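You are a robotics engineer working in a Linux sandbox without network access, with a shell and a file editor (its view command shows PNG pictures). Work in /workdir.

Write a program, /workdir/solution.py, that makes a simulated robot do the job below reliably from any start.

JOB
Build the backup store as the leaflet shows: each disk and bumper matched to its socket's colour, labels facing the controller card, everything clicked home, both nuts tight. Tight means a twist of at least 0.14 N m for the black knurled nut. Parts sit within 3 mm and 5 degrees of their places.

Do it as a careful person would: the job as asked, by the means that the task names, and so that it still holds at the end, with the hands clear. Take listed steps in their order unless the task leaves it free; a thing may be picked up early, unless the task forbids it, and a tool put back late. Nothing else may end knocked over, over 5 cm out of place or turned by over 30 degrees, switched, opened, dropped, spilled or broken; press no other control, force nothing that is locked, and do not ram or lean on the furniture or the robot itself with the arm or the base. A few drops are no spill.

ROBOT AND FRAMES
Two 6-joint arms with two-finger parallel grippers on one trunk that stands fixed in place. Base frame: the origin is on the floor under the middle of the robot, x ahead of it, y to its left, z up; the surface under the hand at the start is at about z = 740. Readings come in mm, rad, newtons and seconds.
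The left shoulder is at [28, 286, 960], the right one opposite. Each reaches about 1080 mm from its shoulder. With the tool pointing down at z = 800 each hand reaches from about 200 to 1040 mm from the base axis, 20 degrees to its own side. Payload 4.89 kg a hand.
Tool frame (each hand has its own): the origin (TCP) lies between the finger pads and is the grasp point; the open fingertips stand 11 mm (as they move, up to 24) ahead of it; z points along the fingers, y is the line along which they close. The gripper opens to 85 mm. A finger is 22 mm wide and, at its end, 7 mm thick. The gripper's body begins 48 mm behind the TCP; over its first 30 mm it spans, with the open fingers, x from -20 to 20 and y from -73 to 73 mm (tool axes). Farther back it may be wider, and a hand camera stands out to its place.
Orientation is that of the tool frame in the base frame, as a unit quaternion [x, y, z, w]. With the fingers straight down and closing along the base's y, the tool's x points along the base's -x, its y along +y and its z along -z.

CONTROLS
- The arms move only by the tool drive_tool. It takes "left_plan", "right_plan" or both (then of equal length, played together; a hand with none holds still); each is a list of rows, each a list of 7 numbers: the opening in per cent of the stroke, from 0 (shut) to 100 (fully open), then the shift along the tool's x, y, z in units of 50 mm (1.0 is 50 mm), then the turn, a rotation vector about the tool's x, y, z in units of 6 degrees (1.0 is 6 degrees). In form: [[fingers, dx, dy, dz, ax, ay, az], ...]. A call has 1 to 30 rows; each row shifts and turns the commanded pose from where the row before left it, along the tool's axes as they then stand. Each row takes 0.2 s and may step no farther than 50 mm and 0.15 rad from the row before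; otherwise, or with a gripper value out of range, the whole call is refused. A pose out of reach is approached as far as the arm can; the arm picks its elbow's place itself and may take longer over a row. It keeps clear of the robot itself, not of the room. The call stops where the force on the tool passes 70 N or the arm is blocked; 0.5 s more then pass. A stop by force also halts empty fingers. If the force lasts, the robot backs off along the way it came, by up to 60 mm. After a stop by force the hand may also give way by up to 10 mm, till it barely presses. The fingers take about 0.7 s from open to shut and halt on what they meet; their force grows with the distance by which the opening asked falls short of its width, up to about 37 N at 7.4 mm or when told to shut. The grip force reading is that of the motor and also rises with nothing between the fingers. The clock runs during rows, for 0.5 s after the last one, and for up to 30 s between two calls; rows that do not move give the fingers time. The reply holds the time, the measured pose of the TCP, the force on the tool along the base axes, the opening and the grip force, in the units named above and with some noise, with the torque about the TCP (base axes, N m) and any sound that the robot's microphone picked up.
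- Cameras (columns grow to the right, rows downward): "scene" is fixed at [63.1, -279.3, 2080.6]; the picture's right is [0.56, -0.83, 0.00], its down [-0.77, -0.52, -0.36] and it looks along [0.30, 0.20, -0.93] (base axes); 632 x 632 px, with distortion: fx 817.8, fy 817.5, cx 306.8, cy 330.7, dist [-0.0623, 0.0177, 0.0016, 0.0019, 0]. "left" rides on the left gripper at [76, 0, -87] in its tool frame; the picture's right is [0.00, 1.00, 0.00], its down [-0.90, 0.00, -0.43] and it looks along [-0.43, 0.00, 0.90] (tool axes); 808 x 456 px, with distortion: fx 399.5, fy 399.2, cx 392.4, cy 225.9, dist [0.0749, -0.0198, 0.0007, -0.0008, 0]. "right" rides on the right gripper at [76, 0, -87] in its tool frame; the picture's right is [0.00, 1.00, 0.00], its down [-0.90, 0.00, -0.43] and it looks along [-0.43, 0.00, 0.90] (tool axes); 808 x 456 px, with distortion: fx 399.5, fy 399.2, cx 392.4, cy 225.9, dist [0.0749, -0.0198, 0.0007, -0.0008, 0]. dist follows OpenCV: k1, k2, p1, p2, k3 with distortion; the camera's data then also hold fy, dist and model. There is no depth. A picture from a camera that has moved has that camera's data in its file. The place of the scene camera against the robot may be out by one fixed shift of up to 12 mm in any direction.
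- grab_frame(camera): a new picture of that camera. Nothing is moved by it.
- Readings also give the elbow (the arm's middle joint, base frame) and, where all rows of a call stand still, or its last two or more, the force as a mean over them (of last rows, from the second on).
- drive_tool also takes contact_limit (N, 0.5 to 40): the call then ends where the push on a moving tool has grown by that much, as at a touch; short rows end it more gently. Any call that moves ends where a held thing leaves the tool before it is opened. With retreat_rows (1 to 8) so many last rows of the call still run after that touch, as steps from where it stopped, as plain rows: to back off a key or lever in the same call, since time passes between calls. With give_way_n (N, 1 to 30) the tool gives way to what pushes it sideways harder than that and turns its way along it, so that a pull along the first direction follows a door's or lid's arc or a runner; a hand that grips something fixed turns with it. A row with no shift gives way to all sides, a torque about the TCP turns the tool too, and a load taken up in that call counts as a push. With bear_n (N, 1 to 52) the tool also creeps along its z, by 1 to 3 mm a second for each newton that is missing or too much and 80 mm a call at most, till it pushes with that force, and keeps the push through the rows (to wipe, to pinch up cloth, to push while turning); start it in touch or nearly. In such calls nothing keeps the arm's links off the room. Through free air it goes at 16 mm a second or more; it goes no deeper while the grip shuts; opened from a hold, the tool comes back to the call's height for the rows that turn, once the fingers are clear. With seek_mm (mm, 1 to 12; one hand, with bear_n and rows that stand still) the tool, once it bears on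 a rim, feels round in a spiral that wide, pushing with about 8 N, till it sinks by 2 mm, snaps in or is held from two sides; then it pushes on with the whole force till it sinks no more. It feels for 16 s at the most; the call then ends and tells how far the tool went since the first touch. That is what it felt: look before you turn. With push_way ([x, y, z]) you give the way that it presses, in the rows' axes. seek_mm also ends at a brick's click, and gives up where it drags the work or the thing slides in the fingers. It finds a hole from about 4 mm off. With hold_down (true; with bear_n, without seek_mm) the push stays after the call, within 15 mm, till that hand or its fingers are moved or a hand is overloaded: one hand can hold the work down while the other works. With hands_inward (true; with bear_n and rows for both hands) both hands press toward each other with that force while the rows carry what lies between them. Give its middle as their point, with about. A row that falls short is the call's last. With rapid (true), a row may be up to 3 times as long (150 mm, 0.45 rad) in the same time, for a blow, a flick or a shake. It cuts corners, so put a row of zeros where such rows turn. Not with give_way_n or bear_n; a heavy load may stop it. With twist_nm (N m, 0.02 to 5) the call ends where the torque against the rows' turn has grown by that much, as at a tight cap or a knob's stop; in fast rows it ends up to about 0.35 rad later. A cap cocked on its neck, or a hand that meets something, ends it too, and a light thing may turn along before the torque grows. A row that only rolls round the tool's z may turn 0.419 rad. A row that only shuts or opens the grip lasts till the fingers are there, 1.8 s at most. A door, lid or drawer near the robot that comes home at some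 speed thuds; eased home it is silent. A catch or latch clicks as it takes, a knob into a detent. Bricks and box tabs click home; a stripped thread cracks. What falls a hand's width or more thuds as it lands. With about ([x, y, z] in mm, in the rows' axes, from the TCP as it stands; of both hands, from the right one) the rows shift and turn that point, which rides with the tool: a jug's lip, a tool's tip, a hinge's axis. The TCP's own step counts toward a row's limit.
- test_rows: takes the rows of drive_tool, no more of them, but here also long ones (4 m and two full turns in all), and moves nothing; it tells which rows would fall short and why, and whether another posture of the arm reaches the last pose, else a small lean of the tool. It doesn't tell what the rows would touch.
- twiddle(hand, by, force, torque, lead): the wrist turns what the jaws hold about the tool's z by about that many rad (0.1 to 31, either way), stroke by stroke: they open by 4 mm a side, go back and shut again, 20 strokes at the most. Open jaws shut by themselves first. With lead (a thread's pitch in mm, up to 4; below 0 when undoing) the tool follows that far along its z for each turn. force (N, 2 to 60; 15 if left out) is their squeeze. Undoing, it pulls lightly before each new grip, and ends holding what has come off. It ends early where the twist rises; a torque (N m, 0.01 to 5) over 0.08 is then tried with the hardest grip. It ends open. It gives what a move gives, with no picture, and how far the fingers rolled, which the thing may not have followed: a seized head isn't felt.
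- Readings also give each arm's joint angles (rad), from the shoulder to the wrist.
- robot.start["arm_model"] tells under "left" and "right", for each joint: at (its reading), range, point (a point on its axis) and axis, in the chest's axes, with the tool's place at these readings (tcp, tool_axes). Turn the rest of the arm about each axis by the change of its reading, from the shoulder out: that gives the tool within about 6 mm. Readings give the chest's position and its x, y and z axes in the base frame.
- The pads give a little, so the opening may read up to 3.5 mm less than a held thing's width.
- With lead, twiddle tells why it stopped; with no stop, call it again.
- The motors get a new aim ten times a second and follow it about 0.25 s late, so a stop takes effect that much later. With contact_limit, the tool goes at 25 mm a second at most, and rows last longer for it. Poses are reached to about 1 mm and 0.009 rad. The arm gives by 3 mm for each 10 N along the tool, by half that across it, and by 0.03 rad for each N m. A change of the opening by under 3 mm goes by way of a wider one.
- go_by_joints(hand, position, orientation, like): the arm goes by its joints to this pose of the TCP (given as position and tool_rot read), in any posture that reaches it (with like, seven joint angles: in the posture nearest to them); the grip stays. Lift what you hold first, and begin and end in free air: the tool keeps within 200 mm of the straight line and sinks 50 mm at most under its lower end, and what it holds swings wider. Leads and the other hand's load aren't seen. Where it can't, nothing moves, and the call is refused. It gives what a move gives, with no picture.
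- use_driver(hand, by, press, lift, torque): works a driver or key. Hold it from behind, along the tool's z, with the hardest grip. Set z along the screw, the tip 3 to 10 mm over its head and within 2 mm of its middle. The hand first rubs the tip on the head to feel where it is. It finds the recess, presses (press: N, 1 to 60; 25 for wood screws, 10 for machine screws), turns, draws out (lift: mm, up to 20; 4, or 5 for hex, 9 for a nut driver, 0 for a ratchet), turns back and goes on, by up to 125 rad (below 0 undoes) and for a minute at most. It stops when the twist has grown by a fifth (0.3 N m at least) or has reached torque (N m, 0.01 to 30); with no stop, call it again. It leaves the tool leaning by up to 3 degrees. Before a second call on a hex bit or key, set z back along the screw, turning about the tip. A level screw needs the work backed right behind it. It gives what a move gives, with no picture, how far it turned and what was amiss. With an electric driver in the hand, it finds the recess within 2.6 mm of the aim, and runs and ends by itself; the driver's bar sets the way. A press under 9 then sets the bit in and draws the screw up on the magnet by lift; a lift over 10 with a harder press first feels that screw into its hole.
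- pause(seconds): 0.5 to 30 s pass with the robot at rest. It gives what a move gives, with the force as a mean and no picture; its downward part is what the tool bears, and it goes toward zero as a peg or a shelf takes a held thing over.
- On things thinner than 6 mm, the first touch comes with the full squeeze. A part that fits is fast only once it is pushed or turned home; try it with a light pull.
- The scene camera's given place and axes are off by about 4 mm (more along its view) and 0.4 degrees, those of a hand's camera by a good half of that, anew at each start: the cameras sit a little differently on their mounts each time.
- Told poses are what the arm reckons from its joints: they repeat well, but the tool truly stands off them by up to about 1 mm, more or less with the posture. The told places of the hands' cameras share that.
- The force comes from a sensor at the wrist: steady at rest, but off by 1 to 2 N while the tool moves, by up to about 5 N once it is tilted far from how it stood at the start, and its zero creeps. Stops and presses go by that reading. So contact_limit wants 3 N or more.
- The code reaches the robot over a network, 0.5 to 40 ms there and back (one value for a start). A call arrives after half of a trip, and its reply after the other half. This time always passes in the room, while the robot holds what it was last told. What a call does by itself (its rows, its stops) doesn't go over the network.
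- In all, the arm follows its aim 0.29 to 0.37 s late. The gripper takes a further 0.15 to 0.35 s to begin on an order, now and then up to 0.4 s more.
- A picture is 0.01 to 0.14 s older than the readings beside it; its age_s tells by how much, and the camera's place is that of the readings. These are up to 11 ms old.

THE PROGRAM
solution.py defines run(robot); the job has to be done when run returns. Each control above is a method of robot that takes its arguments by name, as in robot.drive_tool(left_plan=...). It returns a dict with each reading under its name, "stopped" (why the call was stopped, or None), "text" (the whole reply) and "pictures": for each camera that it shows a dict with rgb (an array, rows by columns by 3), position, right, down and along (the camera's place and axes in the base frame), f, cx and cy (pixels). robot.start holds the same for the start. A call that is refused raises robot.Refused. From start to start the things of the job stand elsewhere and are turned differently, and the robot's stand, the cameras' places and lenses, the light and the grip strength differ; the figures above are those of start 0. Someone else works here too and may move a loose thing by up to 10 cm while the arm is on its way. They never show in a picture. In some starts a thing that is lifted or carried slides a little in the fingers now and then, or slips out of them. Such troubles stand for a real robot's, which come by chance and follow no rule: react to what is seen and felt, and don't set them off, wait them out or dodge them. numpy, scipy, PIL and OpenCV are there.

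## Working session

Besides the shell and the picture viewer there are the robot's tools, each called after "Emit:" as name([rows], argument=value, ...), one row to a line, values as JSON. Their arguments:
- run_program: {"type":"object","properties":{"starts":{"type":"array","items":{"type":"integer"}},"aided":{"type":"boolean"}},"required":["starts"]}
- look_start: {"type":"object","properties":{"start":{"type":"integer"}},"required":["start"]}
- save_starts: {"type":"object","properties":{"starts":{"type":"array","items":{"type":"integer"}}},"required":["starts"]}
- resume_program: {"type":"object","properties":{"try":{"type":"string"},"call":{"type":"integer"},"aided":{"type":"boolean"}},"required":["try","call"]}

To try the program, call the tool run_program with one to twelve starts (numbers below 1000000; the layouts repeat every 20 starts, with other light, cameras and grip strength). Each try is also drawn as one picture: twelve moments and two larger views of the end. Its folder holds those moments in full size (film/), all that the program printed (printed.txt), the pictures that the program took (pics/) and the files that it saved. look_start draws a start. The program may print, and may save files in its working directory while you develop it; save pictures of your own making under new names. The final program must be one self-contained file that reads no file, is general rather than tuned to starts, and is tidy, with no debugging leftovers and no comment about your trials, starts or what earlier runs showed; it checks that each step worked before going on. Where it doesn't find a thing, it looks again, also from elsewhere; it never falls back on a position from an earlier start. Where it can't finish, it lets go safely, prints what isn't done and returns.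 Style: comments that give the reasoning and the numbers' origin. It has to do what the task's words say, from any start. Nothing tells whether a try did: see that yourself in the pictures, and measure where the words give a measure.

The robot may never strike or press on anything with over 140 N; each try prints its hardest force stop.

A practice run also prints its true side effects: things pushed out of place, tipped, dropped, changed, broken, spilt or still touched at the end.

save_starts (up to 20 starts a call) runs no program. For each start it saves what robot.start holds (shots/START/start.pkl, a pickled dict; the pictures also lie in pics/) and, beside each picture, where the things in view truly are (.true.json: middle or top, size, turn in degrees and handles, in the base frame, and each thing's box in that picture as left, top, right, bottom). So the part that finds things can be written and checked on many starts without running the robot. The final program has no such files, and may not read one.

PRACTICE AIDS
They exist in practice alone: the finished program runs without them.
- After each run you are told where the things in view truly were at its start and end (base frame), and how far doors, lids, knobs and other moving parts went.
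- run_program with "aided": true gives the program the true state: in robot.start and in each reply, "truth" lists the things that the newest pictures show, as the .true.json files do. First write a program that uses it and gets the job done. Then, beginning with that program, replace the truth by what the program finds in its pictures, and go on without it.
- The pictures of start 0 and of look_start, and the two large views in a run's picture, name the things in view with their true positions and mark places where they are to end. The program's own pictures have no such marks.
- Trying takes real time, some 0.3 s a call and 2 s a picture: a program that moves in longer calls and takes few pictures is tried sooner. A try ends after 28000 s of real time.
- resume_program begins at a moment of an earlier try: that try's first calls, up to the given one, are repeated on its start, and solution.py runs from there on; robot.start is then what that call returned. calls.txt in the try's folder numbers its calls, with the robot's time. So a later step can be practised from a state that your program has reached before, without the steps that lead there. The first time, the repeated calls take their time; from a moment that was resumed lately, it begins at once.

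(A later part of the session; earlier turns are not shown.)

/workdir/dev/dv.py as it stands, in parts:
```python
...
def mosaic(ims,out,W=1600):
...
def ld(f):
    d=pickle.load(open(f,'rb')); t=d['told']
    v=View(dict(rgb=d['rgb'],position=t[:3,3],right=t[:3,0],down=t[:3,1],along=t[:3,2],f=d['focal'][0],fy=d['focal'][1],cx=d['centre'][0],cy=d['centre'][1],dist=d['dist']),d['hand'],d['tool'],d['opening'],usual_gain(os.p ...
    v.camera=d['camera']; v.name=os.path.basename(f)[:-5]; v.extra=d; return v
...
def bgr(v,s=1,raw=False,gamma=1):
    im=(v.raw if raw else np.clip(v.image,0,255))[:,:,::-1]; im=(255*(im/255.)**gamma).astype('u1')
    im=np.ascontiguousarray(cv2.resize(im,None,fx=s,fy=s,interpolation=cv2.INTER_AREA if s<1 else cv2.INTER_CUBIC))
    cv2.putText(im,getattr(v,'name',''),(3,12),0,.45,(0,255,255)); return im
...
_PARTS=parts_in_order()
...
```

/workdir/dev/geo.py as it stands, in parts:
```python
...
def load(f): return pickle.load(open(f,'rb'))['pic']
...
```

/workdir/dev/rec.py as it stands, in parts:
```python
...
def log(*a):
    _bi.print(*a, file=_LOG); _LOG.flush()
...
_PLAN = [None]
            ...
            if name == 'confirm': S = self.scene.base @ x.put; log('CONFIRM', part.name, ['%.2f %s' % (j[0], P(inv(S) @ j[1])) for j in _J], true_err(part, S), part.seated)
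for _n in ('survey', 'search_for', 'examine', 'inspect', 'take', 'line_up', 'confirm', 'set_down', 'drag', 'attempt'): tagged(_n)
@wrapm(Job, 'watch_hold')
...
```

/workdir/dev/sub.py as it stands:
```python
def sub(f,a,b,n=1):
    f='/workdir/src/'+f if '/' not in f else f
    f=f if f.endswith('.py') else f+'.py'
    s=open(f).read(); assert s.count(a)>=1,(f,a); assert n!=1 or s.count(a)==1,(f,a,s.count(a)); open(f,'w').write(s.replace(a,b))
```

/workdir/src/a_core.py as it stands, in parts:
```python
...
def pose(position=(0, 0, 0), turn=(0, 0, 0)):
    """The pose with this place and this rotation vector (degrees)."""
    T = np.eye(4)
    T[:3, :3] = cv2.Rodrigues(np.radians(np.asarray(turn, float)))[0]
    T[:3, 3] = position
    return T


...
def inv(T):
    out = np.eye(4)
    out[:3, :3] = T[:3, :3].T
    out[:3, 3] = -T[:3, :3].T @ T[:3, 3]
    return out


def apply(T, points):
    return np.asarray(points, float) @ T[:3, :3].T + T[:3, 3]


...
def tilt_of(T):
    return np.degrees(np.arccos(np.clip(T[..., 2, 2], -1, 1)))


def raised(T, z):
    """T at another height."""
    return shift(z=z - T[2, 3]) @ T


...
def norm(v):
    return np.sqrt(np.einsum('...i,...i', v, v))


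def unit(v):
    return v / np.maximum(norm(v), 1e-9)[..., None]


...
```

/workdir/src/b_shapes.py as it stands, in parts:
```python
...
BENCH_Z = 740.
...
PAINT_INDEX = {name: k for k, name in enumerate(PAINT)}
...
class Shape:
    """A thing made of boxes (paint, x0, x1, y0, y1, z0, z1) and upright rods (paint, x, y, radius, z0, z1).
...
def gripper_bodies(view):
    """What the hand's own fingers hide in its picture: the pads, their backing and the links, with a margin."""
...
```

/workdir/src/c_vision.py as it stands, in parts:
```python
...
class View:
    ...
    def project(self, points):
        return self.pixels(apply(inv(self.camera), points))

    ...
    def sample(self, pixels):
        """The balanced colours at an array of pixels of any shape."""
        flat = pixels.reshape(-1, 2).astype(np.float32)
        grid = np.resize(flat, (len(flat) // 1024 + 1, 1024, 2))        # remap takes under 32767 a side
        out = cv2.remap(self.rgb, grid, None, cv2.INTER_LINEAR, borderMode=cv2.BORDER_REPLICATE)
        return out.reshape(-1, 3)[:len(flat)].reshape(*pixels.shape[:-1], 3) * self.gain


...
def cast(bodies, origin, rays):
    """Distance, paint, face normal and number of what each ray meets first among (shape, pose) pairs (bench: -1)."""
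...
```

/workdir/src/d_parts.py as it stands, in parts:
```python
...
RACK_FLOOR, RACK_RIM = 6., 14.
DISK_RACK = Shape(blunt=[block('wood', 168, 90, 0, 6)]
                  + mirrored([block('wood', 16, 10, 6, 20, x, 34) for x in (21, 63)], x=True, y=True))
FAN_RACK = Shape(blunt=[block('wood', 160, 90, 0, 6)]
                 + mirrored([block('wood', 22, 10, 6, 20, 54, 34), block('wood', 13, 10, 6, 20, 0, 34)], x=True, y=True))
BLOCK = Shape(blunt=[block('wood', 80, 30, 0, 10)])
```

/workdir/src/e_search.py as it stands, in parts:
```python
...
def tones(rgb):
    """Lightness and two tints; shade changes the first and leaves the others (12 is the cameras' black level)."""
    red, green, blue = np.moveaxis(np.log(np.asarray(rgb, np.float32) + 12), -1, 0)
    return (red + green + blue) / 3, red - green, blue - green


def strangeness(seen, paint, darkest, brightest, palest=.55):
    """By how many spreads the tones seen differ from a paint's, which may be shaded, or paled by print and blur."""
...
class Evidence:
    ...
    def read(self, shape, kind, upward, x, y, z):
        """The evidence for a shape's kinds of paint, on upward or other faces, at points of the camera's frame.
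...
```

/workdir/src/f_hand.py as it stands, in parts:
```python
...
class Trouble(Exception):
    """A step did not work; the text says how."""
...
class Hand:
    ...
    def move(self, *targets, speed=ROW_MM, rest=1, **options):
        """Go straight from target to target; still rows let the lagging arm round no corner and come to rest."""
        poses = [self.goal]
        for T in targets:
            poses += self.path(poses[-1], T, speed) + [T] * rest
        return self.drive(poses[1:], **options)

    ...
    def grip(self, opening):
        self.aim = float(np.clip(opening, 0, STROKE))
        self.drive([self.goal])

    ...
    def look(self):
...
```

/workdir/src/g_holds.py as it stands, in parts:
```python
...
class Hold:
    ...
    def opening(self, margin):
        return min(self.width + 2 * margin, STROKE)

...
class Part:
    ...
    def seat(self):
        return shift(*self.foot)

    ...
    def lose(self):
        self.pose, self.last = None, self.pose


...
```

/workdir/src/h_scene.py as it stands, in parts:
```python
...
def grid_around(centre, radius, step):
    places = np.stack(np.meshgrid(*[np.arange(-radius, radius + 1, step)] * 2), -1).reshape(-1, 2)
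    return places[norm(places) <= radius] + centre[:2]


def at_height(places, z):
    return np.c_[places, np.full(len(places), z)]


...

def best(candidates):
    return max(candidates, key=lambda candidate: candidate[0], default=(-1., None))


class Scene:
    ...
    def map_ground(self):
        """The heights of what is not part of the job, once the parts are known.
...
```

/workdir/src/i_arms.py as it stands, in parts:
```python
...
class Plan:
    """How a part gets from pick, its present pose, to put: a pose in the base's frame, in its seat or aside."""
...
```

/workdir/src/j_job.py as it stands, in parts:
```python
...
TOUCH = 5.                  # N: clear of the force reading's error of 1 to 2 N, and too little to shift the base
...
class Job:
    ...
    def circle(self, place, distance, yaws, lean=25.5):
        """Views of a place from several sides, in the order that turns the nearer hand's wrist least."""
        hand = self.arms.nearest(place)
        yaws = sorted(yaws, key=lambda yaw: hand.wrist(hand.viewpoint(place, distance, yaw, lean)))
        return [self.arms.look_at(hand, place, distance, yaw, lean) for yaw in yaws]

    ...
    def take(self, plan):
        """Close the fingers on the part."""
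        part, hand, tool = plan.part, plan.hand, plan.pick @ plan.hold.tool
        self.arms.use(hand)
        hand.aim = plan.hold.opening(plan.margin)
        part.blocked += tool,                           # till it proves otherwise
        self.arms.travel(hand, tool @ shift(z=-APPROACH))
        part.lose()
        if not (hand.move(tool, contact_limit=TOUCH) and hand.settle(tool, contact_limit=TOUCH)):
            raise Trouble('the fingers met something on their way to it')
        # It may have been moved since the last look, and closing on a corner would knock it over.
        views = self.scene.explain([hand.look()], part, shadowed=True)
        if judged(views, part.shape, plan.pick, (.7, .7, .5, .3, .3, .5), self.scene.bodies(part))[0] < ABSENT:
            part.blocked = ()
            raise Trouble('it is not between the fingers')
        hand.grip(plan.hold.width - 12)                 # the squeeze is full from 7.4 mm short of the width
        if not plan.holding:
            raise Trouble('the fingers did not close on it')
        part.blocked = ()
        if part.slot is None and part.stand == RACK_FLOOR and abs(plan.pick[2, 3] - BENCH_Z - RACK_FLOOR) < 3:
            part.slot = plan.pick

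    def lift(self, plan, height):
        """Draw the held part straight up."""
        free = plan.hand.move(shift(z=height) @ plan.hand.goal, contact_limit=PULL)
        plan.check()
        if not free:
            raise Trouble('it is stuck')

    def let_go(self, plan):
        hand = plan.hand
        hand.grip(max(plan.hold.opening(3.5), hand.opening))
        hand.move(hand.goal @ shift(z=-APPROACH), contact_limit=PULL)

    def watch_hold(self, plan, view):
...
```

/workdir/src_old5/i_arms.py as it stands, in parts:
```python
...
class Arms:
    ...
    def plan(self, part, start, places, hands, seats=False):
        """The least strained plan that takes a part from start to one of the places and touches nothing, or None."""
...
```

```bash
cd /workdir; grep -n "card" runs/022_start39/log.txt | head -20; awk '/== card/{f=1} f{print} /PRINT/{if(f)exit}' runs/022_start39/log.txt | cut -c1-200 | head -50
```

```text
287:== card call 231 cpu 87
290:  look 046_r_card_inspect call 234
293:  look 047_r_card_inspect call 237
294:INSPECT card ['1.13', '1.31'] moved (-1.1,-0.2,-0.3 / 0.2,1.6,-0.2) true -
300:  look 048_r_card_take call 243
302:TAKE card right seats w56 cost 0.0 lean 2 m7 ['1.06'] opening 55.9
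310:  look 049_r_card_lineup call 252
311:HOLD card MOVED (0.7,-0.1,24.9 / 0.3,0.2,-0.2) 0.10 slid 0.22 swung 0.00 true -
317:PRINT card: the base is no longer where it was
318:== card call 256 cpu 91
323:  look 050_l_card_attempt call 261
326:  look 051_l_card_attempt call 264
331:  look 052_r_card_attempt call 269
334:  look 053_r_card_attempt call 272
337:  look 054_r_card_attempt call 275
339:PRINT card: the base does not show clearly
340:== card call 275 cpu 93
345:  look 055_l_card_attempt call 280
348:  look 056_l_card_attempt call 283
353:  look 057_r_card_attempt call 288
== card call 231 cpu 87
 402 r 505.0,-418.0,922.6 h-2 e0.4,0.8,-0.5/0.0,0.1,0.3 F-0,0,0 M-0.04,-0.04,0.01 w85.2 q0 
 403 r 505.0,-418.0,922.6 h-2 e0.4,0.8,-0.5/0.1,0.2,0.3 F-0,0,0 M-0.05,-0.10,0.00 w85.2 q0 
  look 046_r_card_inspect call 234
 406 r 521.9,-424.8,899.4 h88 e0.9,0.3,-1.1/-0.2,-0.2,0.0 F-1,-0,0 M0.04,-0.11,0.00 w85.2 q0 
 407 r 521.8,-424.8,899.5 h88 e0.8,0.3,-1.0/-0.2,-0.2,0.0 F-1,-0,0 M0.04,-0.08,0.00 w85.2 q0 
  look 047_r_card_inspect call 237
INSPECT card ['1.13', '1.31'] moved (-1.1,-0.2,-0.3 / 0.2,1.6,-0.2) true -
 410 r 521.4,-417.7,856.8 h88 e0.8,0.6,-0.6/-0.2,0.2,0.3 F-0,0,1 M-0.02,-0.05,0.01 w71.2 q0 
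 412 r 520.7,-416.1,817.4 h88 e-0.1,1.1,-0.0/-0.2,0.2,0.3 F-0,-0,0 M0.08,-0.03,0.01 w71.2 q0 
 413 r 521.1,-417.8,816.4 h88 e0.2,0.5,-1.1/-0.0,-0.0,0.1 F-0,0,1 M-0.01,-0.03,0.00 w71.2 q0 
 414 r 521.2,-417.6,817.3 h88 e0.6,0.2,-1.2/0.1,-0.2,-0.2 F-1,0,0 M0.00,-0.09,0.00 w71.2 q0 
 415 r 520.7,-416.5,818.0 h88 e0.5,0.9,-0.7/0.0,0.1,0.1 F-1,-0,0 M0.03,-0.10,0.00 w71.2 q0 
  look 048_r_card_take call 243
 417 r 520.7,-416.5,818.2 h88 e0.5,0.9,-0.5/0.0,0.1,0.1 F-1,-0,0 M-0.01,-0.08,-0.01 w55.9 q22 
TAKE card right seats w56 cost 0.0 lean 2 m7 ['1.06'] opening 55.9
 418 r 520.6,-416.5,842.9 h88 e0.4,0.9,-0.8/-0.1,0.2,0.1 F0,0,-1 M-0.08,0.02,-0.02 w55.9 q22 
 424 r 489.9,-181.5,865.0 h83 e2.5,1.8,1.6/-0.5,-0.2,-0.2 F4,-1,5 M-0.02,0.10,0.19 w55.6 q21 
 425 r 487.5,-182.5,862.8 h83 e0.1,0.8,-0.6/0.1,0.0,0.2 F5,3,4 M-0.03,0.24,0.06 w55.6 q22 
 426 r 487.4,-182.8,862.6 h83 e-0.0,0.5,-0.8/0.2,-0.0,0.1 F5,1,3 M0.07,0.24,0.12 w55.6 q22 
 427 r 487.3,-182.8,863.0 h83 e-0.1,1.0,-1.2/0.3,-0.1,0.2 F5,1,2 M-0.02,0.19,0.13 w55.6 q22 
 428 r 487.0,-183.1,863.2 h83 e-0.6,1.3,-1.4/0.4,-0.4,0.1 F4,0,0 M0.03,0.11,0.12 w55.6 q21 
 429 r 487.5,-184.2,863.2 h83 e-0.5,0.4,-1.6/0.4,-0.7,-0.0 F5,0,-0 M0.03,0.14,0.11 w55.6 q22 
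  look 049_r_card_lineup call 252
HOLD card MOVED (0.7,-0.1,24.9 / 0.3,0.2,-0.2) 0.10 slid 0.22 swung 0.00 true -
BASE 0.10 (0.0,0.0,0.0 / 0.0,0.0,0.0)
 432 r 485.9,-185.4,887.7 h83 e-2.1,-0.8,-2.1/0.3,0.2,0.4 F-1,-0,-1 M0.10,-0.10,-0.01 w55.6 q22 
 440 r 521.7,-329.0,892.1 h-92 e-2.2,4.6,-0.9/-0.3,0.2,0.1 F-0,-0,0 M0.00,-0.05,-0.01 w41.5 q0 stopped in row 30 (right hand): the held thing left the tool
 441 r 521.8,-328.9,892.0 h-92 e0.1,0.1,-0.1/0.0,0.0,0.0 F-0,-0,1 M0.04,-0.04,-0.01 w63.6 q0 
 443 r 521.2,-329.5,931.8 h-92 e0.1,0.6,-0.3/0.0,0.0,0.0 F0,-0,0 M0.03,0.00,-0.02 w63.6 q0 
PRINT card: the base is no longer where it was
```

```bash
cd /workdir; export OMP_NUM_THREADS=1; cat > /tmp/t2.py <<'EOF'
exec(open('/workdir/dev/dv.py').read())
ims=[]
for f in ['022_start39/048_r_card_take','022_start39/049_r_card_lineup']+[g[5:-5] for g in sorted(glob.glob('runs/022_start45/*_take.view'))[3:7]]:
    v=ld('runs/'+f+'.view'); pl=v.extra['plan']; p=_PARTS[pl['part']]; T=v.tool@pl['nominal']
    pts,n,_=p.shape.skin; k=(pts[:,2]>7)&(pts[:,2]<13)&(abs(pts[:,1])>p.shape.hull[1,1]-4)
    w=apply(T,pts[k]); eye=v.camera[:3,3]; vis=cast([(p.shape,T)]+gripper_bodies(v),eye,unit(w-eye))[0]>norm(w-eye)-1
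    at=v.project(w[vis]); im=bgr(v,2,gamma=.8)
    for a in at: cv2.circle(im,tuple(int(q) for q in (a+.5)*2),1,(0,0,255),-1)
    ims.append(im[200:700,520:1050])
mosaic(ims,'v/a.png')
EOF
python3 /tmp/t2.py
```

```text
(no output)
```

View /workdir/v/a.png

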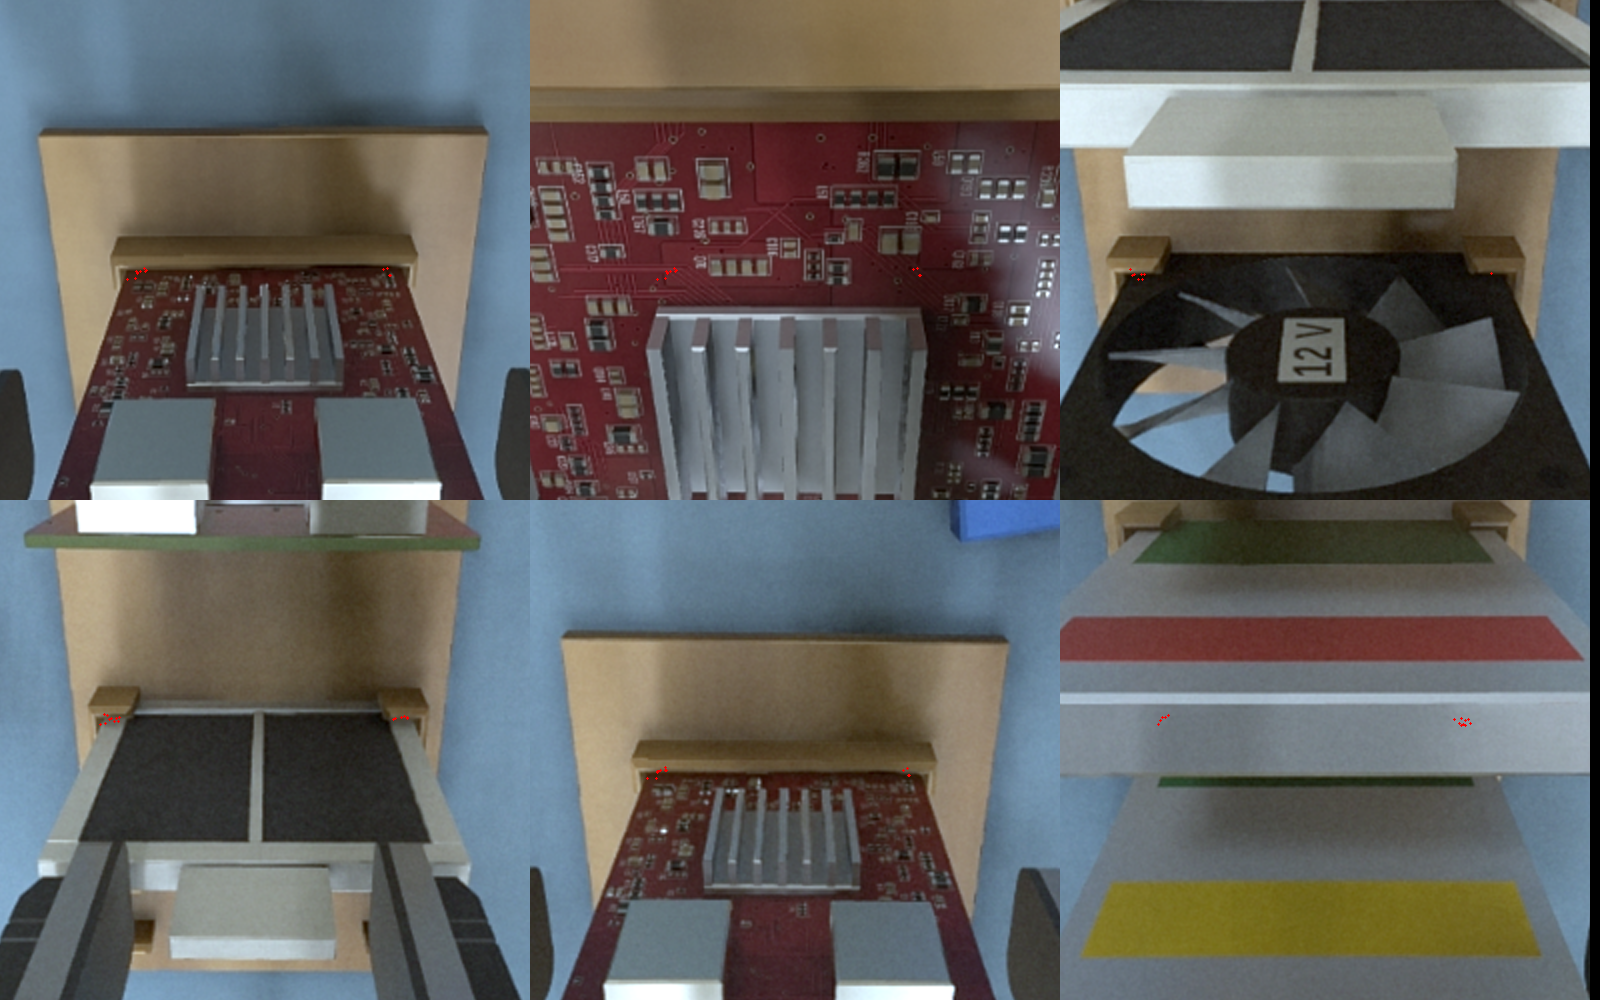

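```bash
cd /workdir; ls dev; cat dev/mk.sh; cat dev/drop.py; cat dev/res*.py 2>/dev/null; cat src/f_hand.py | sed -n 60,200p; ls runs/022_start39 | grep state | tr '\n' ' '
```

```text
a1.py
a2.py
a3.py
a4.py
a5.py
a6.py
b1.py
b10.py
b2.py
b3.py
b4.py
b5.py
b6.py
b7.py
b8.py
b9.py
cal1.py
cal2.py
cal3.py
cal4.py
cams0.pkl
col.pk
col.py
col2.py
col3.py
d1.py
d2.py
drop.py
ds.py
dv.py
e1.py
e2.py
e3.py
e4.py
e5.py
e6.py
e7.py
e8.py
g1.py
g2.py
geo.py
h1.py
lg.sh
m1.py
mk.sh
p1.py
p2.py
reach.py
rec.py
s1.py
s2.py
s3.py
s4.py
show.py
sub.py
t1.py
t2.py
t3.py
t4.py
t5.py
t6.py
t7.py
t8.py
vw.py
w1.py
w2.py
w3.py
w4.py
w5.py
w6.py
x_near.py
xlib.py
#!/bin/bash
# mk.sh [extra.py] : development build
cd /workdir; cat src/[a-z]_*.py dev/rec.py "$@" > solution.py; python3 -m py_compile solution.py


# ---- development only: let go of the load somewhere along some carries
DROP_P, ATTEMPTS = .5, 7
_RNG, _DROPPED = [None], set()
_travel = Arms.travel
def travel(self, hand, target, plan=None):
    if _RNG[0] is None: _RNG[0] = np.random.default_rng(int(abs(self.hands[0].robot.start['left_position'][0]) * 10) + int(self.hands[0].robot.start['pictures']['left']['rgb'].sum()) % 1000)
    if plan and id(plan.part) not in _DROPPED and norm(hand.goal[:2, 3] - target[:2, 3]) > 30:
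        _DROPPED.add(id(plan.part))
        if _RNG[0].random() < DROP_P:
            stops = [hand.goal, *self.route(hand, target, plan), target]
            stops = [T for before, T in zip(stops, stops[1:]) if not np.allclose(before, T)]
            poses = [hand.goal]
            for T in stops: poses += hand.path(poses[-1], T, 25.) + [T]
            poses = poses[1:]; far = np.cumsum([norm(a[:3, 3] - b[:3, 3]) for a, b in zip(poses, poses[1:])])
            k = int(np.searchsorted(far, _RNG[0].uniform(.25, 1.) * far[-1])); poses = poses[:k + 3]; first = max(len(poses) - 28, 0)
            if first: hand.drive(poses[:first])
            rows = []
            for n, T in list(enumerate(poses))[first:] + [(999, poses[-1])] * 2:
                step, hand.goal = inv(hand.goal) @ T, T
                rows.append([float(v) for v in (100 * (hand.aim if n < k else min(plan.hold.width + 5, 85)) / STROKE, *step[:3, 3] / 50, *turn_of(step) / 6)])
            hand.call('drive_tool', **{hand.name + '_plan': rows})
            if hand.stopped: hand.goal = hand.tool.copy()
            hand.grip(hand.aim)
            log('DROP', plan.part.name, 'at', (apply(inv(self.scene.base) @ hand.tool @ plan.held, [0, 0, 0])).round(), 'holding' * bool(plan.holding))
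            plan.check()
    return _travel(self, hand, target, plan)
Arms.travel = travel
def build(self):
    self.survey(); failed = 0
    for part in self.scene.parts:
        for number in range(ATTEMPTS):
            try: self.attempt(part, number)
            except Trouble as trouble: print('%s: %s' % (part.name, trouble))
            if part.seated: break
        else:
            failed += 1; log('GAVE UP', part.name)
            if failed > 2 or part.name in ('backplane', 'bar'): return
            if 'disk' in part.name: self.scene.parts[self.scene.parts.index(part) + 4].skip = True
_attempt = Job.attempt
def attempt(self, part, number):
    if not getattr(part, 'skip', False): _attempt(self, part, number)
Job.build, Job.attempt = build, attempt
    @property
    def position(self):
        return self.tool[:3, 3].copy()

    def pan(self, tool):
        """The shoulder's angle for a pose, or for many: the arm's plane passes 134 mm beside the wrist (arm_model)."""
        x, y, _ = np.moveaxis(tool[..., :3, 3] - 242. * tool[..., :3, 2] - self.shoulder, -1, 0)
        return np.degrees(np.arctan2(-self.side * y, x) - np.arcsin(np.minimum(1., 134. / np.hypot(x, y))))

    def joints(self, tool):
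        """Where the three wrist joints lie for this pose, from the tool inward (lengths from arm_model)."""
        pan = np.radians(self.pan(tool))
        outward = np.stack([np.sin(pan), self.side * np.cos(pan), 0 * pan], -1)
        last = tool[..., :3, 3] - 242. * tool[..., :3, 2]
        middle = last + 100. * self.side * unit(np.cross(outward, tool[..., :3, 2]))
        return np.array([last, middle, middle + 127. * outward])

    def reach(self, tool):
        """The reach to spare (mm): upper arm and forearm make 813."""
        return 813. - norm(self.joints(tool)[2] - self.shoulder)

    def slack(self, tool):
        """The same, or less if the wrist or the gripper is near the chest or a shoulder (distances from test_rows)."""
        wrist, body = (tool[..., :3, 3] - back * tool[..., :3, 2] - self.shoulder for back in (242., 100.))
        return np.min([self.reach(tool), norm(wrist) - 280, norm(wrist[..., ::2] + (0, 60)) - 195,
                       norm(body[..., :2]) - 210, norm(body[..., :2] + (0, 2 * self.shoulder[1])) - 295], 0)

    def within_reach(self, tool):
        """A pose, where need be nearer the shoulder."""
        while self.reach(tool) < 12:
            tool = shift(*unit(self.shoulder[:2] - tool[:2, 3]) * 10) @ tool
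        return tool

    def wrist(self, tool):
        """The last joint's angle for this pose."""
        last, middle, _ = self.joints(tool)
        x, y = (np.sum((middle - last) * tool[..., :3, k], -1) for k in (0, 1))
        return self.side * np.degrees(np.arctan2(y, x))

    def between(self, start, end, shares):
        """The poses at these shares of the straight way from start to end, turning the way the wrist allows."""
        yaws = [self.side * (self.wrist(T) - self.pan(T)) for T in (start, end)]
        leans = [spin(-yaw) @ T for yaw, T in zip(yaws, (start, end))]
        lean = turn_of(inv(leans[0]) @ leans[1])
        poses = [spin(yaws[0] + s * (yaws[1] - yaws[0])) @ leans[0] @ pose(turn=s * lean) for s in shares]
        for T, s in zip(poses, shares):
            T[:3, 3] = start[:3, 3] + s * (end[:3, 3] - start[:3, 3])
        return poses

    def path(self, start, end, speed):
        """Poses from start to end, a row apart, easing in and out."""
        turn = 100 * norm(turn_of(inv(start) @ self.between(start, end, [.01])[0]))
        steps = np.ones(max(int(np.ceil(max(norm(end[:3, 3] - start[:3, 3]) / speed, turn / ROW_DEG))), 1))
        if len(steps) > 1:
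            steps = np.r_[.5, steps[1:], .5]
        return self.between(start, end, np.cumsum(steps) / steps.sum())

    def drive(self, poses, **options):
        """Run through these poses, a row each. False if the robot stopped short.

        Rows count from the commanded pose, kept here as goal: the measured one strays from it by the joints' play."""
        for k in range(0, len(poses), 30):
            rows, start = [], self.goal
            for T in poses[k:k + 30]:
                step, self.goal = inv(self.goal) @ T, T
                rows.append([float(v) for v in (100 * self.aim / STROKE, *step[:3, 3] / 50, *turn_of(step) / 6)])
            if 'out of reach' in self.call('drive_tool', **{self.name + '_plan': rows}, **options)['text']:
                self.goal = self.tool.copy()
                raise OutOfReach('the %s arm cannot get there' % self.name)
            if 'as far along as the tool got' in self.stopped:
                way = unit(self.goal[:3, 3] - start[:3, 3])
                self.goal = shift(*(way * (way @ (self.position - self.goal[:3, 3])))) @ self.goal
            elif self.stopped:
                self.goal = self.tool.copy()
            if self.stopped:
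                return False
        return True

    def move(self, *targets, speed=ROW_MM, rest=1, **options):
        """Go straight from target to target; still rows let the lagging arm round no corner and come to rest."""
        poses = [self.goal]
        for T in targets:
            poses += self.path(poses[-1], T, speed) + [T] * rest
        return self.drive(poses[1:], **options)

    def go(self, *targets, **options):
        """A move through free air, repeated from the measured pose if the hand ends farther off than its play."""
        for _ in range(3):
            if not self.move(*targets, **options):
                return False
            error = inv(self.goal) @ self.tool
            if norm(error[:3, 3]) < 1.6 and norm(turn_of(error)) < .7:
                break
            self.goal, targets = self.tool.copy(), targets[-1:]
        return True

    def settle(self, target, **options):
        """Bring the measured pose, not just the commanded one, to a target close by."""
        for _ in range(3):
            error = inv(target) @ self.tool
            if norm(error[:3, 3]) < .3 and norm(turn_of(error)) < .25:
                break
            if not self.move(target @ inv(self.tool) @ self.goal, **options):
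                return False
        return True

    def grip(self, opening):
        self.aim = float(np.clip(opening, 0, STROKE))
        self.drive([self.goal])

    def twiddle(self, lead, **options):
        """Screw what is held on or off till the robot stops by itself, 13 turns at the most. Returns the turns made."""
        rolled = 0.
        for _ in range(5):
            reply = self.call('twiddle', hand=self.name, by=31 * float(np.sign(lead)), lead=lead, **options)
            rolled += sum(map(float, re.findall(r'fingers rolled: -?([\d.]+)', reply['text'])))
            self.goal, self.aim = self.tool.copy(), self.opening
            if self.stopped:
                break
        return rolled / (2 * np.pi)

    def look(self):
        picture = self.robot.grab_frame(camera=self.name)['pictures'][self.name]
        view = View(picture, self.name, None, self.opening, self.usual_gain)
        if self.usual_gain is None:
            self.usual_gain = view.gain
        # The camera's axes are told to more digits than the tool's; its place is taken from the tool's.
        self.tool[:3, :3] = view.told[:3, :3] @ MOUNT[:3, :3].T
        view.tool = self.tool.copy()
        view.camera = view.tool @ self.mount
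        return view

    def viewpoint(self, *where):
        return self.within_reach(viewpoint(*where))


def viewpoint(target, distance, yaw=0., lean=25.5):
    """The tool's pose that has the camera this far from the target, its axis leaning this much from the vertical."""
    tool = spin(yaw) @ pose(turn=(0, 25.5 - lean, 0)) @ DOWN
    camera = tool @ MOUNT
    return shift(*(np.asarray(target, float) - distance * camera[:3, 2] - camera[:3, 3])) @ tool
state_0044.pk state_0077.pk state_0115.pk state_0151.pk state_0192.pk state_0231.pk state_0256.pk state_0275.pk state_0305.pk state_0336.pk state_0366.pk state_0395.pk state_0423.pk state_0453.pk state_0483.pk state_0514.pk state_0545.pk 
```

```bash
cd /workdir; cat > /tmp/e.py <<'EOF'
exec(open('/workdir/dev/sub.py').read())
sub('h_scene','''def best(candidates):''','''def rack_follows(before, after, place):
    """Whether the rack at a place has come along with the hand between two views: its outline on the bench tells."""
    floor = at_height(grid_around(place, 70, 1.), BENCH_Z + RACK_FLOOR)

    def sides(view, T):
        seen = tones(view.sample(view.project(apply(T, floor))))
        wood, bench = (strangeness(seen, PAINT_INDEX[paint], -.9, .2, .9) < 3 for paint in ('wood', 'bench'))
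        return 1 * wood - bench

    stayed, came = (np.sum(sides(before, np.eye(4)) * sides(after, T) < 0) for T in (np.eye(4), after.tool @ inv(before.tool)))
    return stayed > 2 * came + 30


def best(candidates):''')
sub('j_job','''        part.blocked = ()
        if part.slot is None and part.stand == RACK_FLOOR and abs(plan.pick[2, 3] - BENCH_Z - RACK_FLOOR) < 3:
            part.slot = plan.pick
''','''        part.blocked = ()
        if part.stand == RACK_FLOOR and abs(plan.pick[2, 3] - BENCH_Z - RACK_FLOOR) < 3 and tilt_of(plan.pick) < 10:
            part.slot = plan.pick if part.slot is None else part.slot
            self.unrack(plan)

    def unrack(self, plan):
        """Draw the held part out of its slot. One that leans there may wedge and take the light rack along.

        Then both are set down again and the part is tilted about its foot: its play in the slot is about a degree."""
        hand = plan.hand
        gripping = hand.goal
        for tilt in (1, -1, 2, -2, 0):
            before = hand.look()
            self.lift(plan, 25)
            if not rack_follows(before, hand.look(), plan.pick[:3, 3]):
                return
            hand.move(raised(hand.goal, gripping[2, 3]), contact_limit=TOUCH)
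            hand.move(plan.pick @ pose(turn=(0, tilt, 0)) @ inv(plan.pick) @ gripping, contact_limit=TOUCH)
        hand.grip(plan.hold.opening(3.5))
        raise Trouble('it clings to its rack')
''')
EOF
python3 /tmp/e.py; grep -n "def sample" -A8 src/c_vision.py; grep -n "def project" -A8 src/c_vision.py; grep -n "def pixels" -A10 src/c_vision.py; sed -n 1,59p src/f_hand.py; sed -n 1,60p src/g_holds.py | grep -n "class Part" -A30; grep -n "class Part" -A32 src/*.py
```

```text
74:    def sample(self, pixels):
75-        """The balanced colours at an array of pixels of any shape."""
76-        flat = pixels.reshape(-1, 2).astype(np.float32)
77-        grid = np.resize(flat, (len(flat) // 1024 + 1, 1024, 2))        # remap takes under 32767 a side
78-        out = cv2.remap(self.rgb, grid, None, cv2.INTER_LINEAR, borderMode=cv2.BORDER_REPLICATE)
79-        return out.reshape(-1, 3)[:len(flat)].reshape(*pixels.shape[:-1], 3) * self.gain
80-
81-
82-# ------------------------------------------------------------------ fitting shapes to edges
62:    def project(self, points):
63-        return self.pixels(apply(inv(self.camera), points))
64-
65-    def rays(self, pixels):
66-        """Unit rays through pixels, in the base frame."""
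67-        K = np.array([[self.focal[0], 0, self.centre[0]], [0, self.focal[1], self.centre[1]], [0, 0, 1]])
68-        flat = cv2.undistortPoints(np.asarray(pixels, float).reshape(-1, 1, 2), K, self.dist)[:, 0]
69-        return unit(np.c_[flat, np.ones(len(flat))]) @ self.camera[:3, :3].T
70-
52:    def pixels(self, in_camera):
53-        """Where points given in the camera's frame show (OpenCV's lens model)."""
54-        depth = np.maximum(in_camera[..., 2], 1.)
55-        x, y = np.clip(in_camera[..., 0] / depth, -1.6, 1.6), np.clip(in_camera[..., 1] / depth, -1.2, 1.2)
56-        k1, k2, p1, p2, k3 = self.dist
57-        r = x * x + y * y
58-        gain = 1 + r * (k1 + r * (k2 + r * k3))
59-        return self.centre + self.focal * np.stack([x * gain + 2 * p1 * x * y + p2 * (r + 2 * x * x),
60-                                                    y * gain + p1 * (r + 2 * y * y) + 2 * p2 * x * y], -1)
61-
62-    def project(self, points):


# ------------------------------------------------------------------ the arms

STROKE = 85.                                    # mm between the pads at 100 per cent
DOWN = pose(turn=(0, 180, 0))                   # fingers down, closing along y, the camera toward the robot
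MOUNT = pose((76, 0, -87), (0, -25.5, 0)) @ spin(90)        # the camera in the tool's frame, as drawn
ROW_MM, ROW_DEG = 45., 8.                       # a row may step 50 mm and 0.15 rad
WRIST_LIMIT = 168.                              # the last joint turns 175 degrees either way


class Trouble(Exception):
    """A step did not work; the text says how."""


class OutOfReach(Trouble):
    """The arm fell short of a pose."""


def heading(tool):
    """The tool's turn about the vertical, 0 with the camera toward the robot."""
    return np.degrees(np.arctan2(-tool[0, 1], tool[1, 1]))


def lean_of(tool):
    return 180. - tilt_of(tool)


class Hand:
    """One arm: its latest readings, its moves and its camera."""

    def __init__(self, robot, name):
        self.robot, self.name = robot, name
        self.side = 1 if name == 'left' else -1
        self.shoulder = np.r_[robot.start['arm_model'][name]['point'][0][:2], robot.start['chest position'][2]]
        self.mount, self.usual_gain = MOUNT, None
        self.aim = STROKE
        self.clicked = False
        self.note(robot.start)
        self.goal = self.tool.copy()

    def note(self, reply):
        self.stopped = reply['stopped'] or ''
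        self.tool = np.eye(4)
        self.tool[:3, :3] = Rotation.from_quat(reply[self.name + '_tool_rot']).as_matrix()
        self.tool[:3, 3] = reply[self.name + '_position']
        self.force = np.array(reply.get(self.name + '_mean force', reply[self.name + '_force']), float)
        self.opening = reply[self.name + '_grip_width']
        self.clicked = 'snap' in reply['text'] or self.clicked and 'heard: pop' not in reply['text']

    def call(self, control, **arguments):
        try:
            reply = getattr(self.robot, control)(**arguments)
        except self.robot.Refused as refusal:
            self.goal = self.tool.copy()
            raise Trouble('the robot refused: %s' % refusal) from None
        self.note(reply)
        return reply

src/g_holds.py:119:class Part:
src/g_holds.py-120-    """A piece of the store: how it looks, how it may be held, where it belongs and where it is."""
src/g_holds.py-121-    name: str
src/g_holds.py-122-    shape: Shape
src/g_holds.py-123-    foot: tuple                 # the place of its foot on the base
src/g_holds.py-124-    rim: float                  # its guides begin this far above that
src/g_holds.py-125-    holds: list
src/g_holds.py-126-    stand: float = 0.           # the height at which it waits at first
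src/g_holds.py-127-    waiting: Shape = None       # how it looks there, if much of it is hidden
src/g_holds.py-128-    turns: tuple = (0, 180)     # the turns about its z that leave it the same
src/g_holds.py-129-    clicks: bool = True
src/g_holds.py-130-    thread: float = 0.          # this last stretch of its way is not pushed but screwed
src/g_holds.py-131-    stances: tuple = ((0, 0, 0), (0, 90, 0), (0, -90, 0))       # how it may be put down for a new hold, best first
src/g_holds.py-132-    pose: np.ndarray = None     # None while it is not known, and in the hand
src/g_holds.py-133-    last: np.ndarray = None     # where it was last known to be
src/g_holds.py-134-    slot: np.ndarray = None     # its pose in the rack, if it came from one
src/g_holds.py-135-    blocked: tuple = ()         # the tool's poses that the fingers could not get to where it lies now
src/g_holds.py-136-    setbacks: int = 0           # how often it was brought to its seat and would not go in
src/g_holds.py-137-    seated: bool = False
src/g_holds.py-138-
src/g_holds.py-139-    @property
src/g_holds.py-140-    def seat(self):
src/g_holds.py-141-        return shift(*self.foot)
src/g_holds.py-142-
src/g_holds.py-143-    @property
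src/g_holds.py-144-    def middle(self):
src/g_holds.py-145-        return apply(self.pose, self.shape.middle)
src/g_holds.py-146-
src/g_holds.py-147-    def lose(self):
src/g_holds.py-148-        self.pose, self.last = None, self.pose
src/g_holds.py-149-
src/g_holds.py-150-
src/g_holds.py-151-def parts_in_order():
```

```bash
cd /workdir; cat > dev/mkres.py <<'EOF'
"""mkres.py run call : writes /tmp/res.py, which restores the program's state at that call"""
import sys,base64,zlib
blob=base64.b64encode(zlib.compress(open('/workdir/runs/%s/state_%04d.pk'%(sys.argv[1],int(sys.argv[2])),'rb').read())).decode()
open('/tmp/res.py','w').write('''

import base64, zlib
_ST = _pk.loads(zlib.decompress(base64.b64decode(%r)))
_ONLY = %d
def survey(self):
    sc, st = self.scene, _ST
    sc.base, sc.outline, sc.bare = st['base'], st['outline'], st['bare'].astype(float)
    for p, (n, T, seated, last), slot in zip(sc.parts, st['parts'], st['slots']): p.pose, p.seated, p.last, p.slot = T, seated, last, slot
    sc.stands = [([DISK_RACK, FAN_RACK, BLOCK][k], T) for k, T in st['stands']]
    sc.leaflet = [(Shape(blunt=[('unknown', *b.T.ravel())]), T) for b, T in st['leaflet']]
    for h, m, g, a in zip(self.arms.hands, st['mounts'], st['goals'], st['aims']): h.mount, h.goal, h.aim = m, g, a
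    sc.map_ground()
Job.survey = survey
_attempt0, _COUNT = Job.attempt, [0]
def attempt(self, part, number):
    if part.seated: return
    _COUNT[0] += number == 0
    if _COUNT[0] <= _ONLY: _attempt0(self, part, number)
Job.attempt = attempt
'''%(blob,int(sys.argv[3])))
EOF
cat >> dev/rec.py <<'EOF'
_rf = rack_follows
def rack_follows(before, after, place):
    floor = at_height(grid_around(place, 70, 1.), BENCH_Z + RACK_FLOOR)
    def sides(view, T):
        seen = tones(view.sample(view.project(apply(T, floor))))
        wood, bench = (strangeness(seen, PAINT_INDEX[paint], -.9, .2, .9) < 3 for paint in ('wood', 'bench'))
        return 1 * wood - bench
    r = _rf(before, after, place)
    log('RACK', r, [int(np.sum(sides(before, np.eye(4)) * sides(after, T) < 0)) for T in (np.eye(4), after.tool @ inv(before.tool))]); return r
EOF
sed -i "s/'take', 'line_up'/'take', 'unrack', 'line_up'/" dev/rec.py
python3 dev/mkres.py 022_start39 231 2; dev/mk.sh /tmp/res.py; ls runs/022_start39 | grep -v -e view -e state; sed -n 228,234p runs/022_start39/calls.txt | cut -c1-150
```

```text
calls.txt
film
film.png
log.txt
pics
printed.txt
solution.py
228 394.1 s drive_tool
229 396.2 s drive_tool
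230 397.2 s drive_tool
231 397.2 s grab_frame
232 401.5 s drive_tool
233 402.6 s drive_tool
234 402.6 s grab_frame
```

Emit:
resume_program(try="022_start39", call=231)

```text
start 39: the program ran to its end; ended at 517 s after 81 calls; force stops 0; side effects: none; picture: runs/023_start39/film.png
truly, at the start (base frame, mm): drive store base middle [497.0, -104.0, 814.0], turned -97.0 degrees; case fan middle [525.0, -308.0, 781.0], turned -92.0 degrees; white dust filter middle [523.0, -362.0, 790.0], turned -92.0 degrees; top bar middle [624.0, -68.0, 753.0], turned 87.0 degrees; drive backplane middle [375.0, -158.0, 754.0], turned -87.0 degrees; grooved wall middle [363.0, 149.0, 771.0], turned -92.0 degrees; grooved wall middle [419.0, 156.0, 771.0], turned -99.0 degrees; red controller card middle [520.0, -420.0, 786.0], turned -92.0 degrees; red banded hard disk middle [549.0, 181.0, 796.0], turned -94.0 degrees; green banded hard disk middle [543.0, 97.0, 796.0], turned -94.0 degrees; blue banded hard disk middle [551.0, 223.0, 796.0], turned -94.0 degrees; yellow banded hard disk middle [546.0, 139.0, 796.0], turned -94.0 degrees; red bumper middle [332.0, -430.0, 747.0], turned -151.0 degrees; green bumper middle [361.0, -314.0, 747.0], turned -92.0 degrees; blue bumper middle [633.0, -292.0, 747.0], turned 103.0 degrees; yellow bumper middle [418.0, -435.0, 747.0], turned 66.0 degrees
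truly, at the end (base frame, mm): drive store base middle [497.0, -104.0, 814.0], turned -97.0 degrees; case fan middle [507.0, -26.0, 787.0], turned -97.0 degrees; white dust filter middle [509.0, -7.0, 796.0], turned -97.0 degrees; top bar middle [624.0, -68.0, 753.0], turned 87.0 degrees; drive backplane middle [497.0, -104.0, 758.0], turned -97.0 degrees; grooved wall middle [534.0, -109.0, 783.0], turned -97.0 degrees; grooved wall middle [460.0, -99.0, 783.0], turned -97.0 degrees; red controller card middle [486.0, -187.0, 792.0], turned -97.0 degrees; red banded hard disk middle [549.0, 181.0, 796.0], turned -94.0 degrees; green banded hard disk middle [543.0, 97.0, 796.0], turned -94.0 degrees; blue banded hard disk middle [551.0, 223.0, 796.0], turned -94.0 degrees; yellow banded hard disk middle [491.0, -146.0, 813.0], turned -97.0 degrees; red bumper middle [332.0, -430.0, 747.0], turned -151.0 degrees; green bumper middle [361.0, -314.0, 747.0], turned -92.0 degrees; blue bumper middle [633.0, -292.0, 747.0], turned 103.0 degrees; yellow bumper middle [418.0, -435.0, 747.0], turned 66.0 degrees
Not done: blue disk, green disk, red disk, yellow bumper, blue bumper, green bumper, red bumper, bar, nut, nut
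```

```bash
cd /workdir; cut -c1-170 runs/023_start39/log.txt | head -42; grep RACK runs/023_start39/log.txt
```

```text
 397 l 400.3,480.0,1129.3 h-0 e0.0,0.0,0.0/0.0,0.0,0.0 F0,-1,-1 M0.13,-0.01,0.00 w84.8 q0 taken
 397 r 506.2,-34.8,930.0 h83 e0.0,0.0,0.0/0.0,0.0,0.0 F0,0,0 M0.00,0.00,0.00 w85.2 q0 taken
== card call 0 cpu 3
 403 r 505.0,-418.1,922.3 h-2 e0.4,0.7,-0.8/0.1,-0.0,0.3 F-0,0,1 M-0.02,-0.02,0.00 w85.2 q0 
 404 r 505.0,-417.9,922.2 h-2 e0.4,0.9,-0.9/0.1,-0.0,0.3 F-1,-0,0 M-0.02,-0.10,0.00 w85.2 q0 
  look 001_r_card_inspect call 3
 408 r 521.7,-424.0,899.1 h88 e0.7,1.1,-1.4/-0.3,0.2,0.0 F-1,0,1 M-0.01,-0.13,0.02 w85.2 q0 
 409 r 520.9,-425.0,901.3 h88 e-0.1,0.1,0.8/-0.0,-0.3,0.0 F-0,0,0 M0.00,-0.07,0.00 w85.2 q0 
 410 r 520.9,-425.0,901.2 h88 e-0.1,0.1,0.7/-0.0,-0.3,0.0 F-1,-0,0 M0.00,-0.11,0.00 w85.2 q0 
  look 002_r_card_inspect call 7
INSPECT card ['1.11', '1.11'] moved (0.6,-0.8,-0.4 / -0.3,0.4,0.2) true -
 413 r 521.0,-417.8,857.6 h88 e-0.1,-0.1,0.3/0.3,0.1,0.2 F-0,-0,1 M0.03,-0.04,0.00 w71.2 q0 
 415 r 520.4,-417.7,817.6 h88 e-0.5,-0.3,0.3/0.3,0.1,0.2 F-1,-0,1 M0.02,-0.10,0.01 w71.2 q0 
 416 r 521.2,-416.5,817.8 h88 e-0.1,0.7,0.8/0.2,-0.1,0.4 F-1,0,0 M0.01,-0.07,0.01 w71.2 q0 
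 417 r 521.3,-418.2,817.6 h89 e0.3,-0.1,1.1/0.1,-0.3,0.1 F-1,-0,0 M0.03,-0.10,0.00 w71.2 q0 
 418 r 520.0,-417.3,816.5 h88 e-0.5,0.0,0.2/0.5,-0.2,0.3 F-0,0,0 M-0.02,-0.02,0.01 w71.2 q0 
  look 003_r_card_take call 13
 420 r 520.1,-417.3,816.8 h88 e-0.4,0.0,0.5/0.5,-0.2,0.3 F-0,0,1 M0.02,-0.01,0.00 w55.9 q22 
  look 004_r_card_unrack call 15
 422 r 520.3,-417.4,841.6 h88 e-0.2,-0.1,0.3/0.5,-0.2,0.3 F-0,0,0 M-0.01,-0.06,-0.02 w55.9 q22 
  look 005_r_card_unrack call 17
RACK False [25, 1067]
TAKE card right seats w56 cost 0.0 lean 1 m7 [] opening 55.9
 423 r 520.3,-417.4,866.8 h88 e-0.2,-0.1,0.5/0.5,-0.2,0.3 F-0,0,0 M-0.01,-0.04,-0.02 w55.9 q22 
 429 r 487.7,-183.1,864.7 h83 e0.3,0.2,1.3/0.1,-0.2,0.0 F-1,0,0 M0.01,-0.11,0.02 w55.9 q22 
 430 r 487.7,-183.1,864.6 h83 e0.3,0.2,1.2/0.1,-0.2,0.0 F-1,-0,0 M0.11,-0.11,0.01 w55.9 q22 
 431 r 487.2,-183.7,863.4 h83 e0.1,-0.2,1.2/0.3,-0.4,0.1 F-1,0,0 M0.01,-0.08,0.02 w55.9 q21 
 432 r 487.8,-183.1,863.2 h83 e0.4,0.1,1.0/0.2,-0.2,0.1 F0,0,0 M0.00,-0.01,0.01 w55.9 q22 
 433 r 487.3,-183.8,863.3 h83 e0.3,-0.4,1.0/0.2,0.0,0.1 F-0,0,-0 M0.01,-0.01,0.01 w55.9 q21 
  look 006_r_card_lineup call 24
HOLD card same (-0.8,0.1,0.2 / 0.1,-0.4,0.2) 0.86 slid 0.60 swung 0.00 true -
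BASE 0.67 (-0.1,-0.3,-0.3 / 0.0,0.1,-0.0)
 436 r 487.4,-184.0,838.4 h83 e0.3,0.1,1.2/0.0,-0.1,0.2 F0,-0,1 M0.05,0.04,0.01 w55.9 q22 
 437 r 486.7,-184.6,837.3 h83 e-0.2,-0.3,1.4/0.1,-0.3,-0.0 F-0,0,0 M-0.02,-0.03,0.01 w55.9 q22 
 438 r 487.5,-183.8,837.2 h83 e0.2,0.0,1.4/0.1,-0.4,0.1 F0,-0,0 M0.03,0.00,0.00 w55.9 q21 
 440 r 487.5,-183.8,837.2 h83 e0.6,0.4,1.5/0.1,-0.5,0.3 F-0,0,-0 M-0.03,-0.02,0.00 w55.9 q21 
  look 007_r_card_lineup call 29
HOLD card same (-0.8,0.1,0.1 / 0.1,-0.7,0.2) 1.06 slid 0.87 swung 0.00 true -
BASE 0.58 (0.4,0.0,0.4 / -0.0,-0.0,-0.1)
 442 r 486.7,-185.0,836.0 h83 e0.3,-0.1,1.0/0.0,-0.6,0.0 F-0,0,0 M0.01,-0.01,0.00 w55.9 q22 
 443 r 487.5,-184.4,837.0 h83 e0.8,-0.0,1.5/0.4,-0.3,0.2 F-0,-0,0 M0.04,-0.04,0.01 w55.9 q22 
 444 r 486.9,-185.0,837.0 h83 e0.8,-0.6,2.0/0.2,-0.3,0.3 F-0,0,0 M0.01,0.00,0.01 w55.9 q22 
RACK False [25, 1067]
RACK False [1, 194]
```

```bash
cd /workdir; sed -n 242,246p runs/022_start39/calls.txt; python3 dev/mkres.py 022_start39 231 1; python3 - <<'EOF'
import pickle
d=pickle.load(open('/workdir/runs/022_start39/048_r_card_take.view','rb')); pl=d['plan']
open('/tmp/res.py','a').write('''
def build(self):
    self.survey(); part=self.scene.parts[5]; hand=self.arms.hands[1]; hand.goal=np.array(%r); nominal=np.array(%r); pick=np.array(%r)
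    hold=min(part.holds,key=lambda h:np.abs(inv(h.tool)-nominal).sum()); hand.aim=hold.width-12; part.lose()
    plan=Plan(part,hand,hold,pick,part.seat,True,7,nominal,nominal,False); _PLAN[0]=plan
    self.unrack(plan); self.seat(plan); self.let_go(plan)
Job.build=build
'''%(d['state']['goals'][1].tolist(),pl['nominal'].tolist(),pl['pick'].tolist()))
EOF
dev/mk.sh /tmp/res.py
```

```text
242 415.1 s drive_tool
243 415.1 s grab_frame
244 416.7 s drive_tool
245 418.5 s drive_tool
246 424.0 s drive_tool
```

Emit:
resume_program(try="022_start39", call=244)

```text
start 39: the program ran to its end; ended at 465 s after 36 calls; force stops 0; side effects: none; picture: runs/024_start39/film.png
truly, at the start (base frame, mm): drive store base middle [497.0, -104.0, 814.0], turned -97.0 degrees; case fan middle [525.0, -308.0, 781.0], turned -92.0 degrees; white dust filter middle [523.0, -362.0, 790.0], turned -92.0 degrees; top bar middle [624.0, -68.0, 753.0], turned 87.0 degrees; drive backplane middle [375.0, -158.0, 754.0], turned -87.0 degrees; grooved wall middle [363.0, 149.0, 771.0], turned -92.0 degrees; grooved wall middle [419.0, 156.0, 771.0], turned -99.0 degrees; red controller card middle [520.0, -420.0, 786.0], turned -92.0 degrees; red banded hard disk middle [549.0, 181.0, 796.0], turned -94.0 degrees; green banded hard disk middle [543.0, 97.0, 796.0], turned -94.0 degrees; blue banded hard disk middle [551.0, 223.0, 796.0], turned -94.0 degrees; yellow banded hard disk middle [546.0, 139.0, 796.0], turned -94.0 degrees; red bumper middle [332.0, -430.0, 747.0], turned -151.0 degrees; green bumper middle [361.0, -314.0, 747.0], turned -92.0 degrees; blue bumper middle [633.0, -292.0, 747.0], turned 103.0 degrees; yellow bumper middle [418.0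, -435.0, 747.0], turned 66.0 degrees
truly, at the end (base frame, mm): drive store base middle [497.0, -104.0, 814.0], turned -97.0 degrees; case fan middle [507.0, -26.0, 787.0], turned -97.0 degrees; white dust filter middle [509.0, -7.0, 796.0], turned -97.0 degrees; top bar middle [624.0, -68.0, 753.0], turned 87.0 degrees; drive backplane middle [497.0, -104.0, 758.0], turned -97.0 degrees; grooved wall middle [534.0, -109.0, 783.0], turned -97.0 degrees; grooved wall middle [460.0, -99.0, 783.0], turned -97.0 degrees; red controller card middle [486.0, -187.0, 792.0], turned -97.0 degrees; red banded hard disk middle [549.0, 181.0, 796.0], turned -94.0 degrees; green banded hard disk middle [543.0, 97.0, 796.0], turned -94.0 degrees; blue banded hard disk middle [551.0, 223.0, 796.0], turned -94.0 degrees; yellow banded hard disk middle [546.0, 139.0, 796.0], turned -94.0 degrees; red bumper middle [332.0, -430.0, 747.0], turned -151.0 degrees; green bumper middle [361.0, -314.0, 747.0], turned -92.0 degrees; blue bumper middle [633.0, -292.0, 747.0], turned 103.0 degrees; yellow bumper middle [418.0, -435.0, 747.0], turned 66.0 degrees
Not done: card, yellow disk, blue disk, green disk, red disk, yellow bumper, blue bumper, green bumper, red bumper, bar, nut, nut
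```

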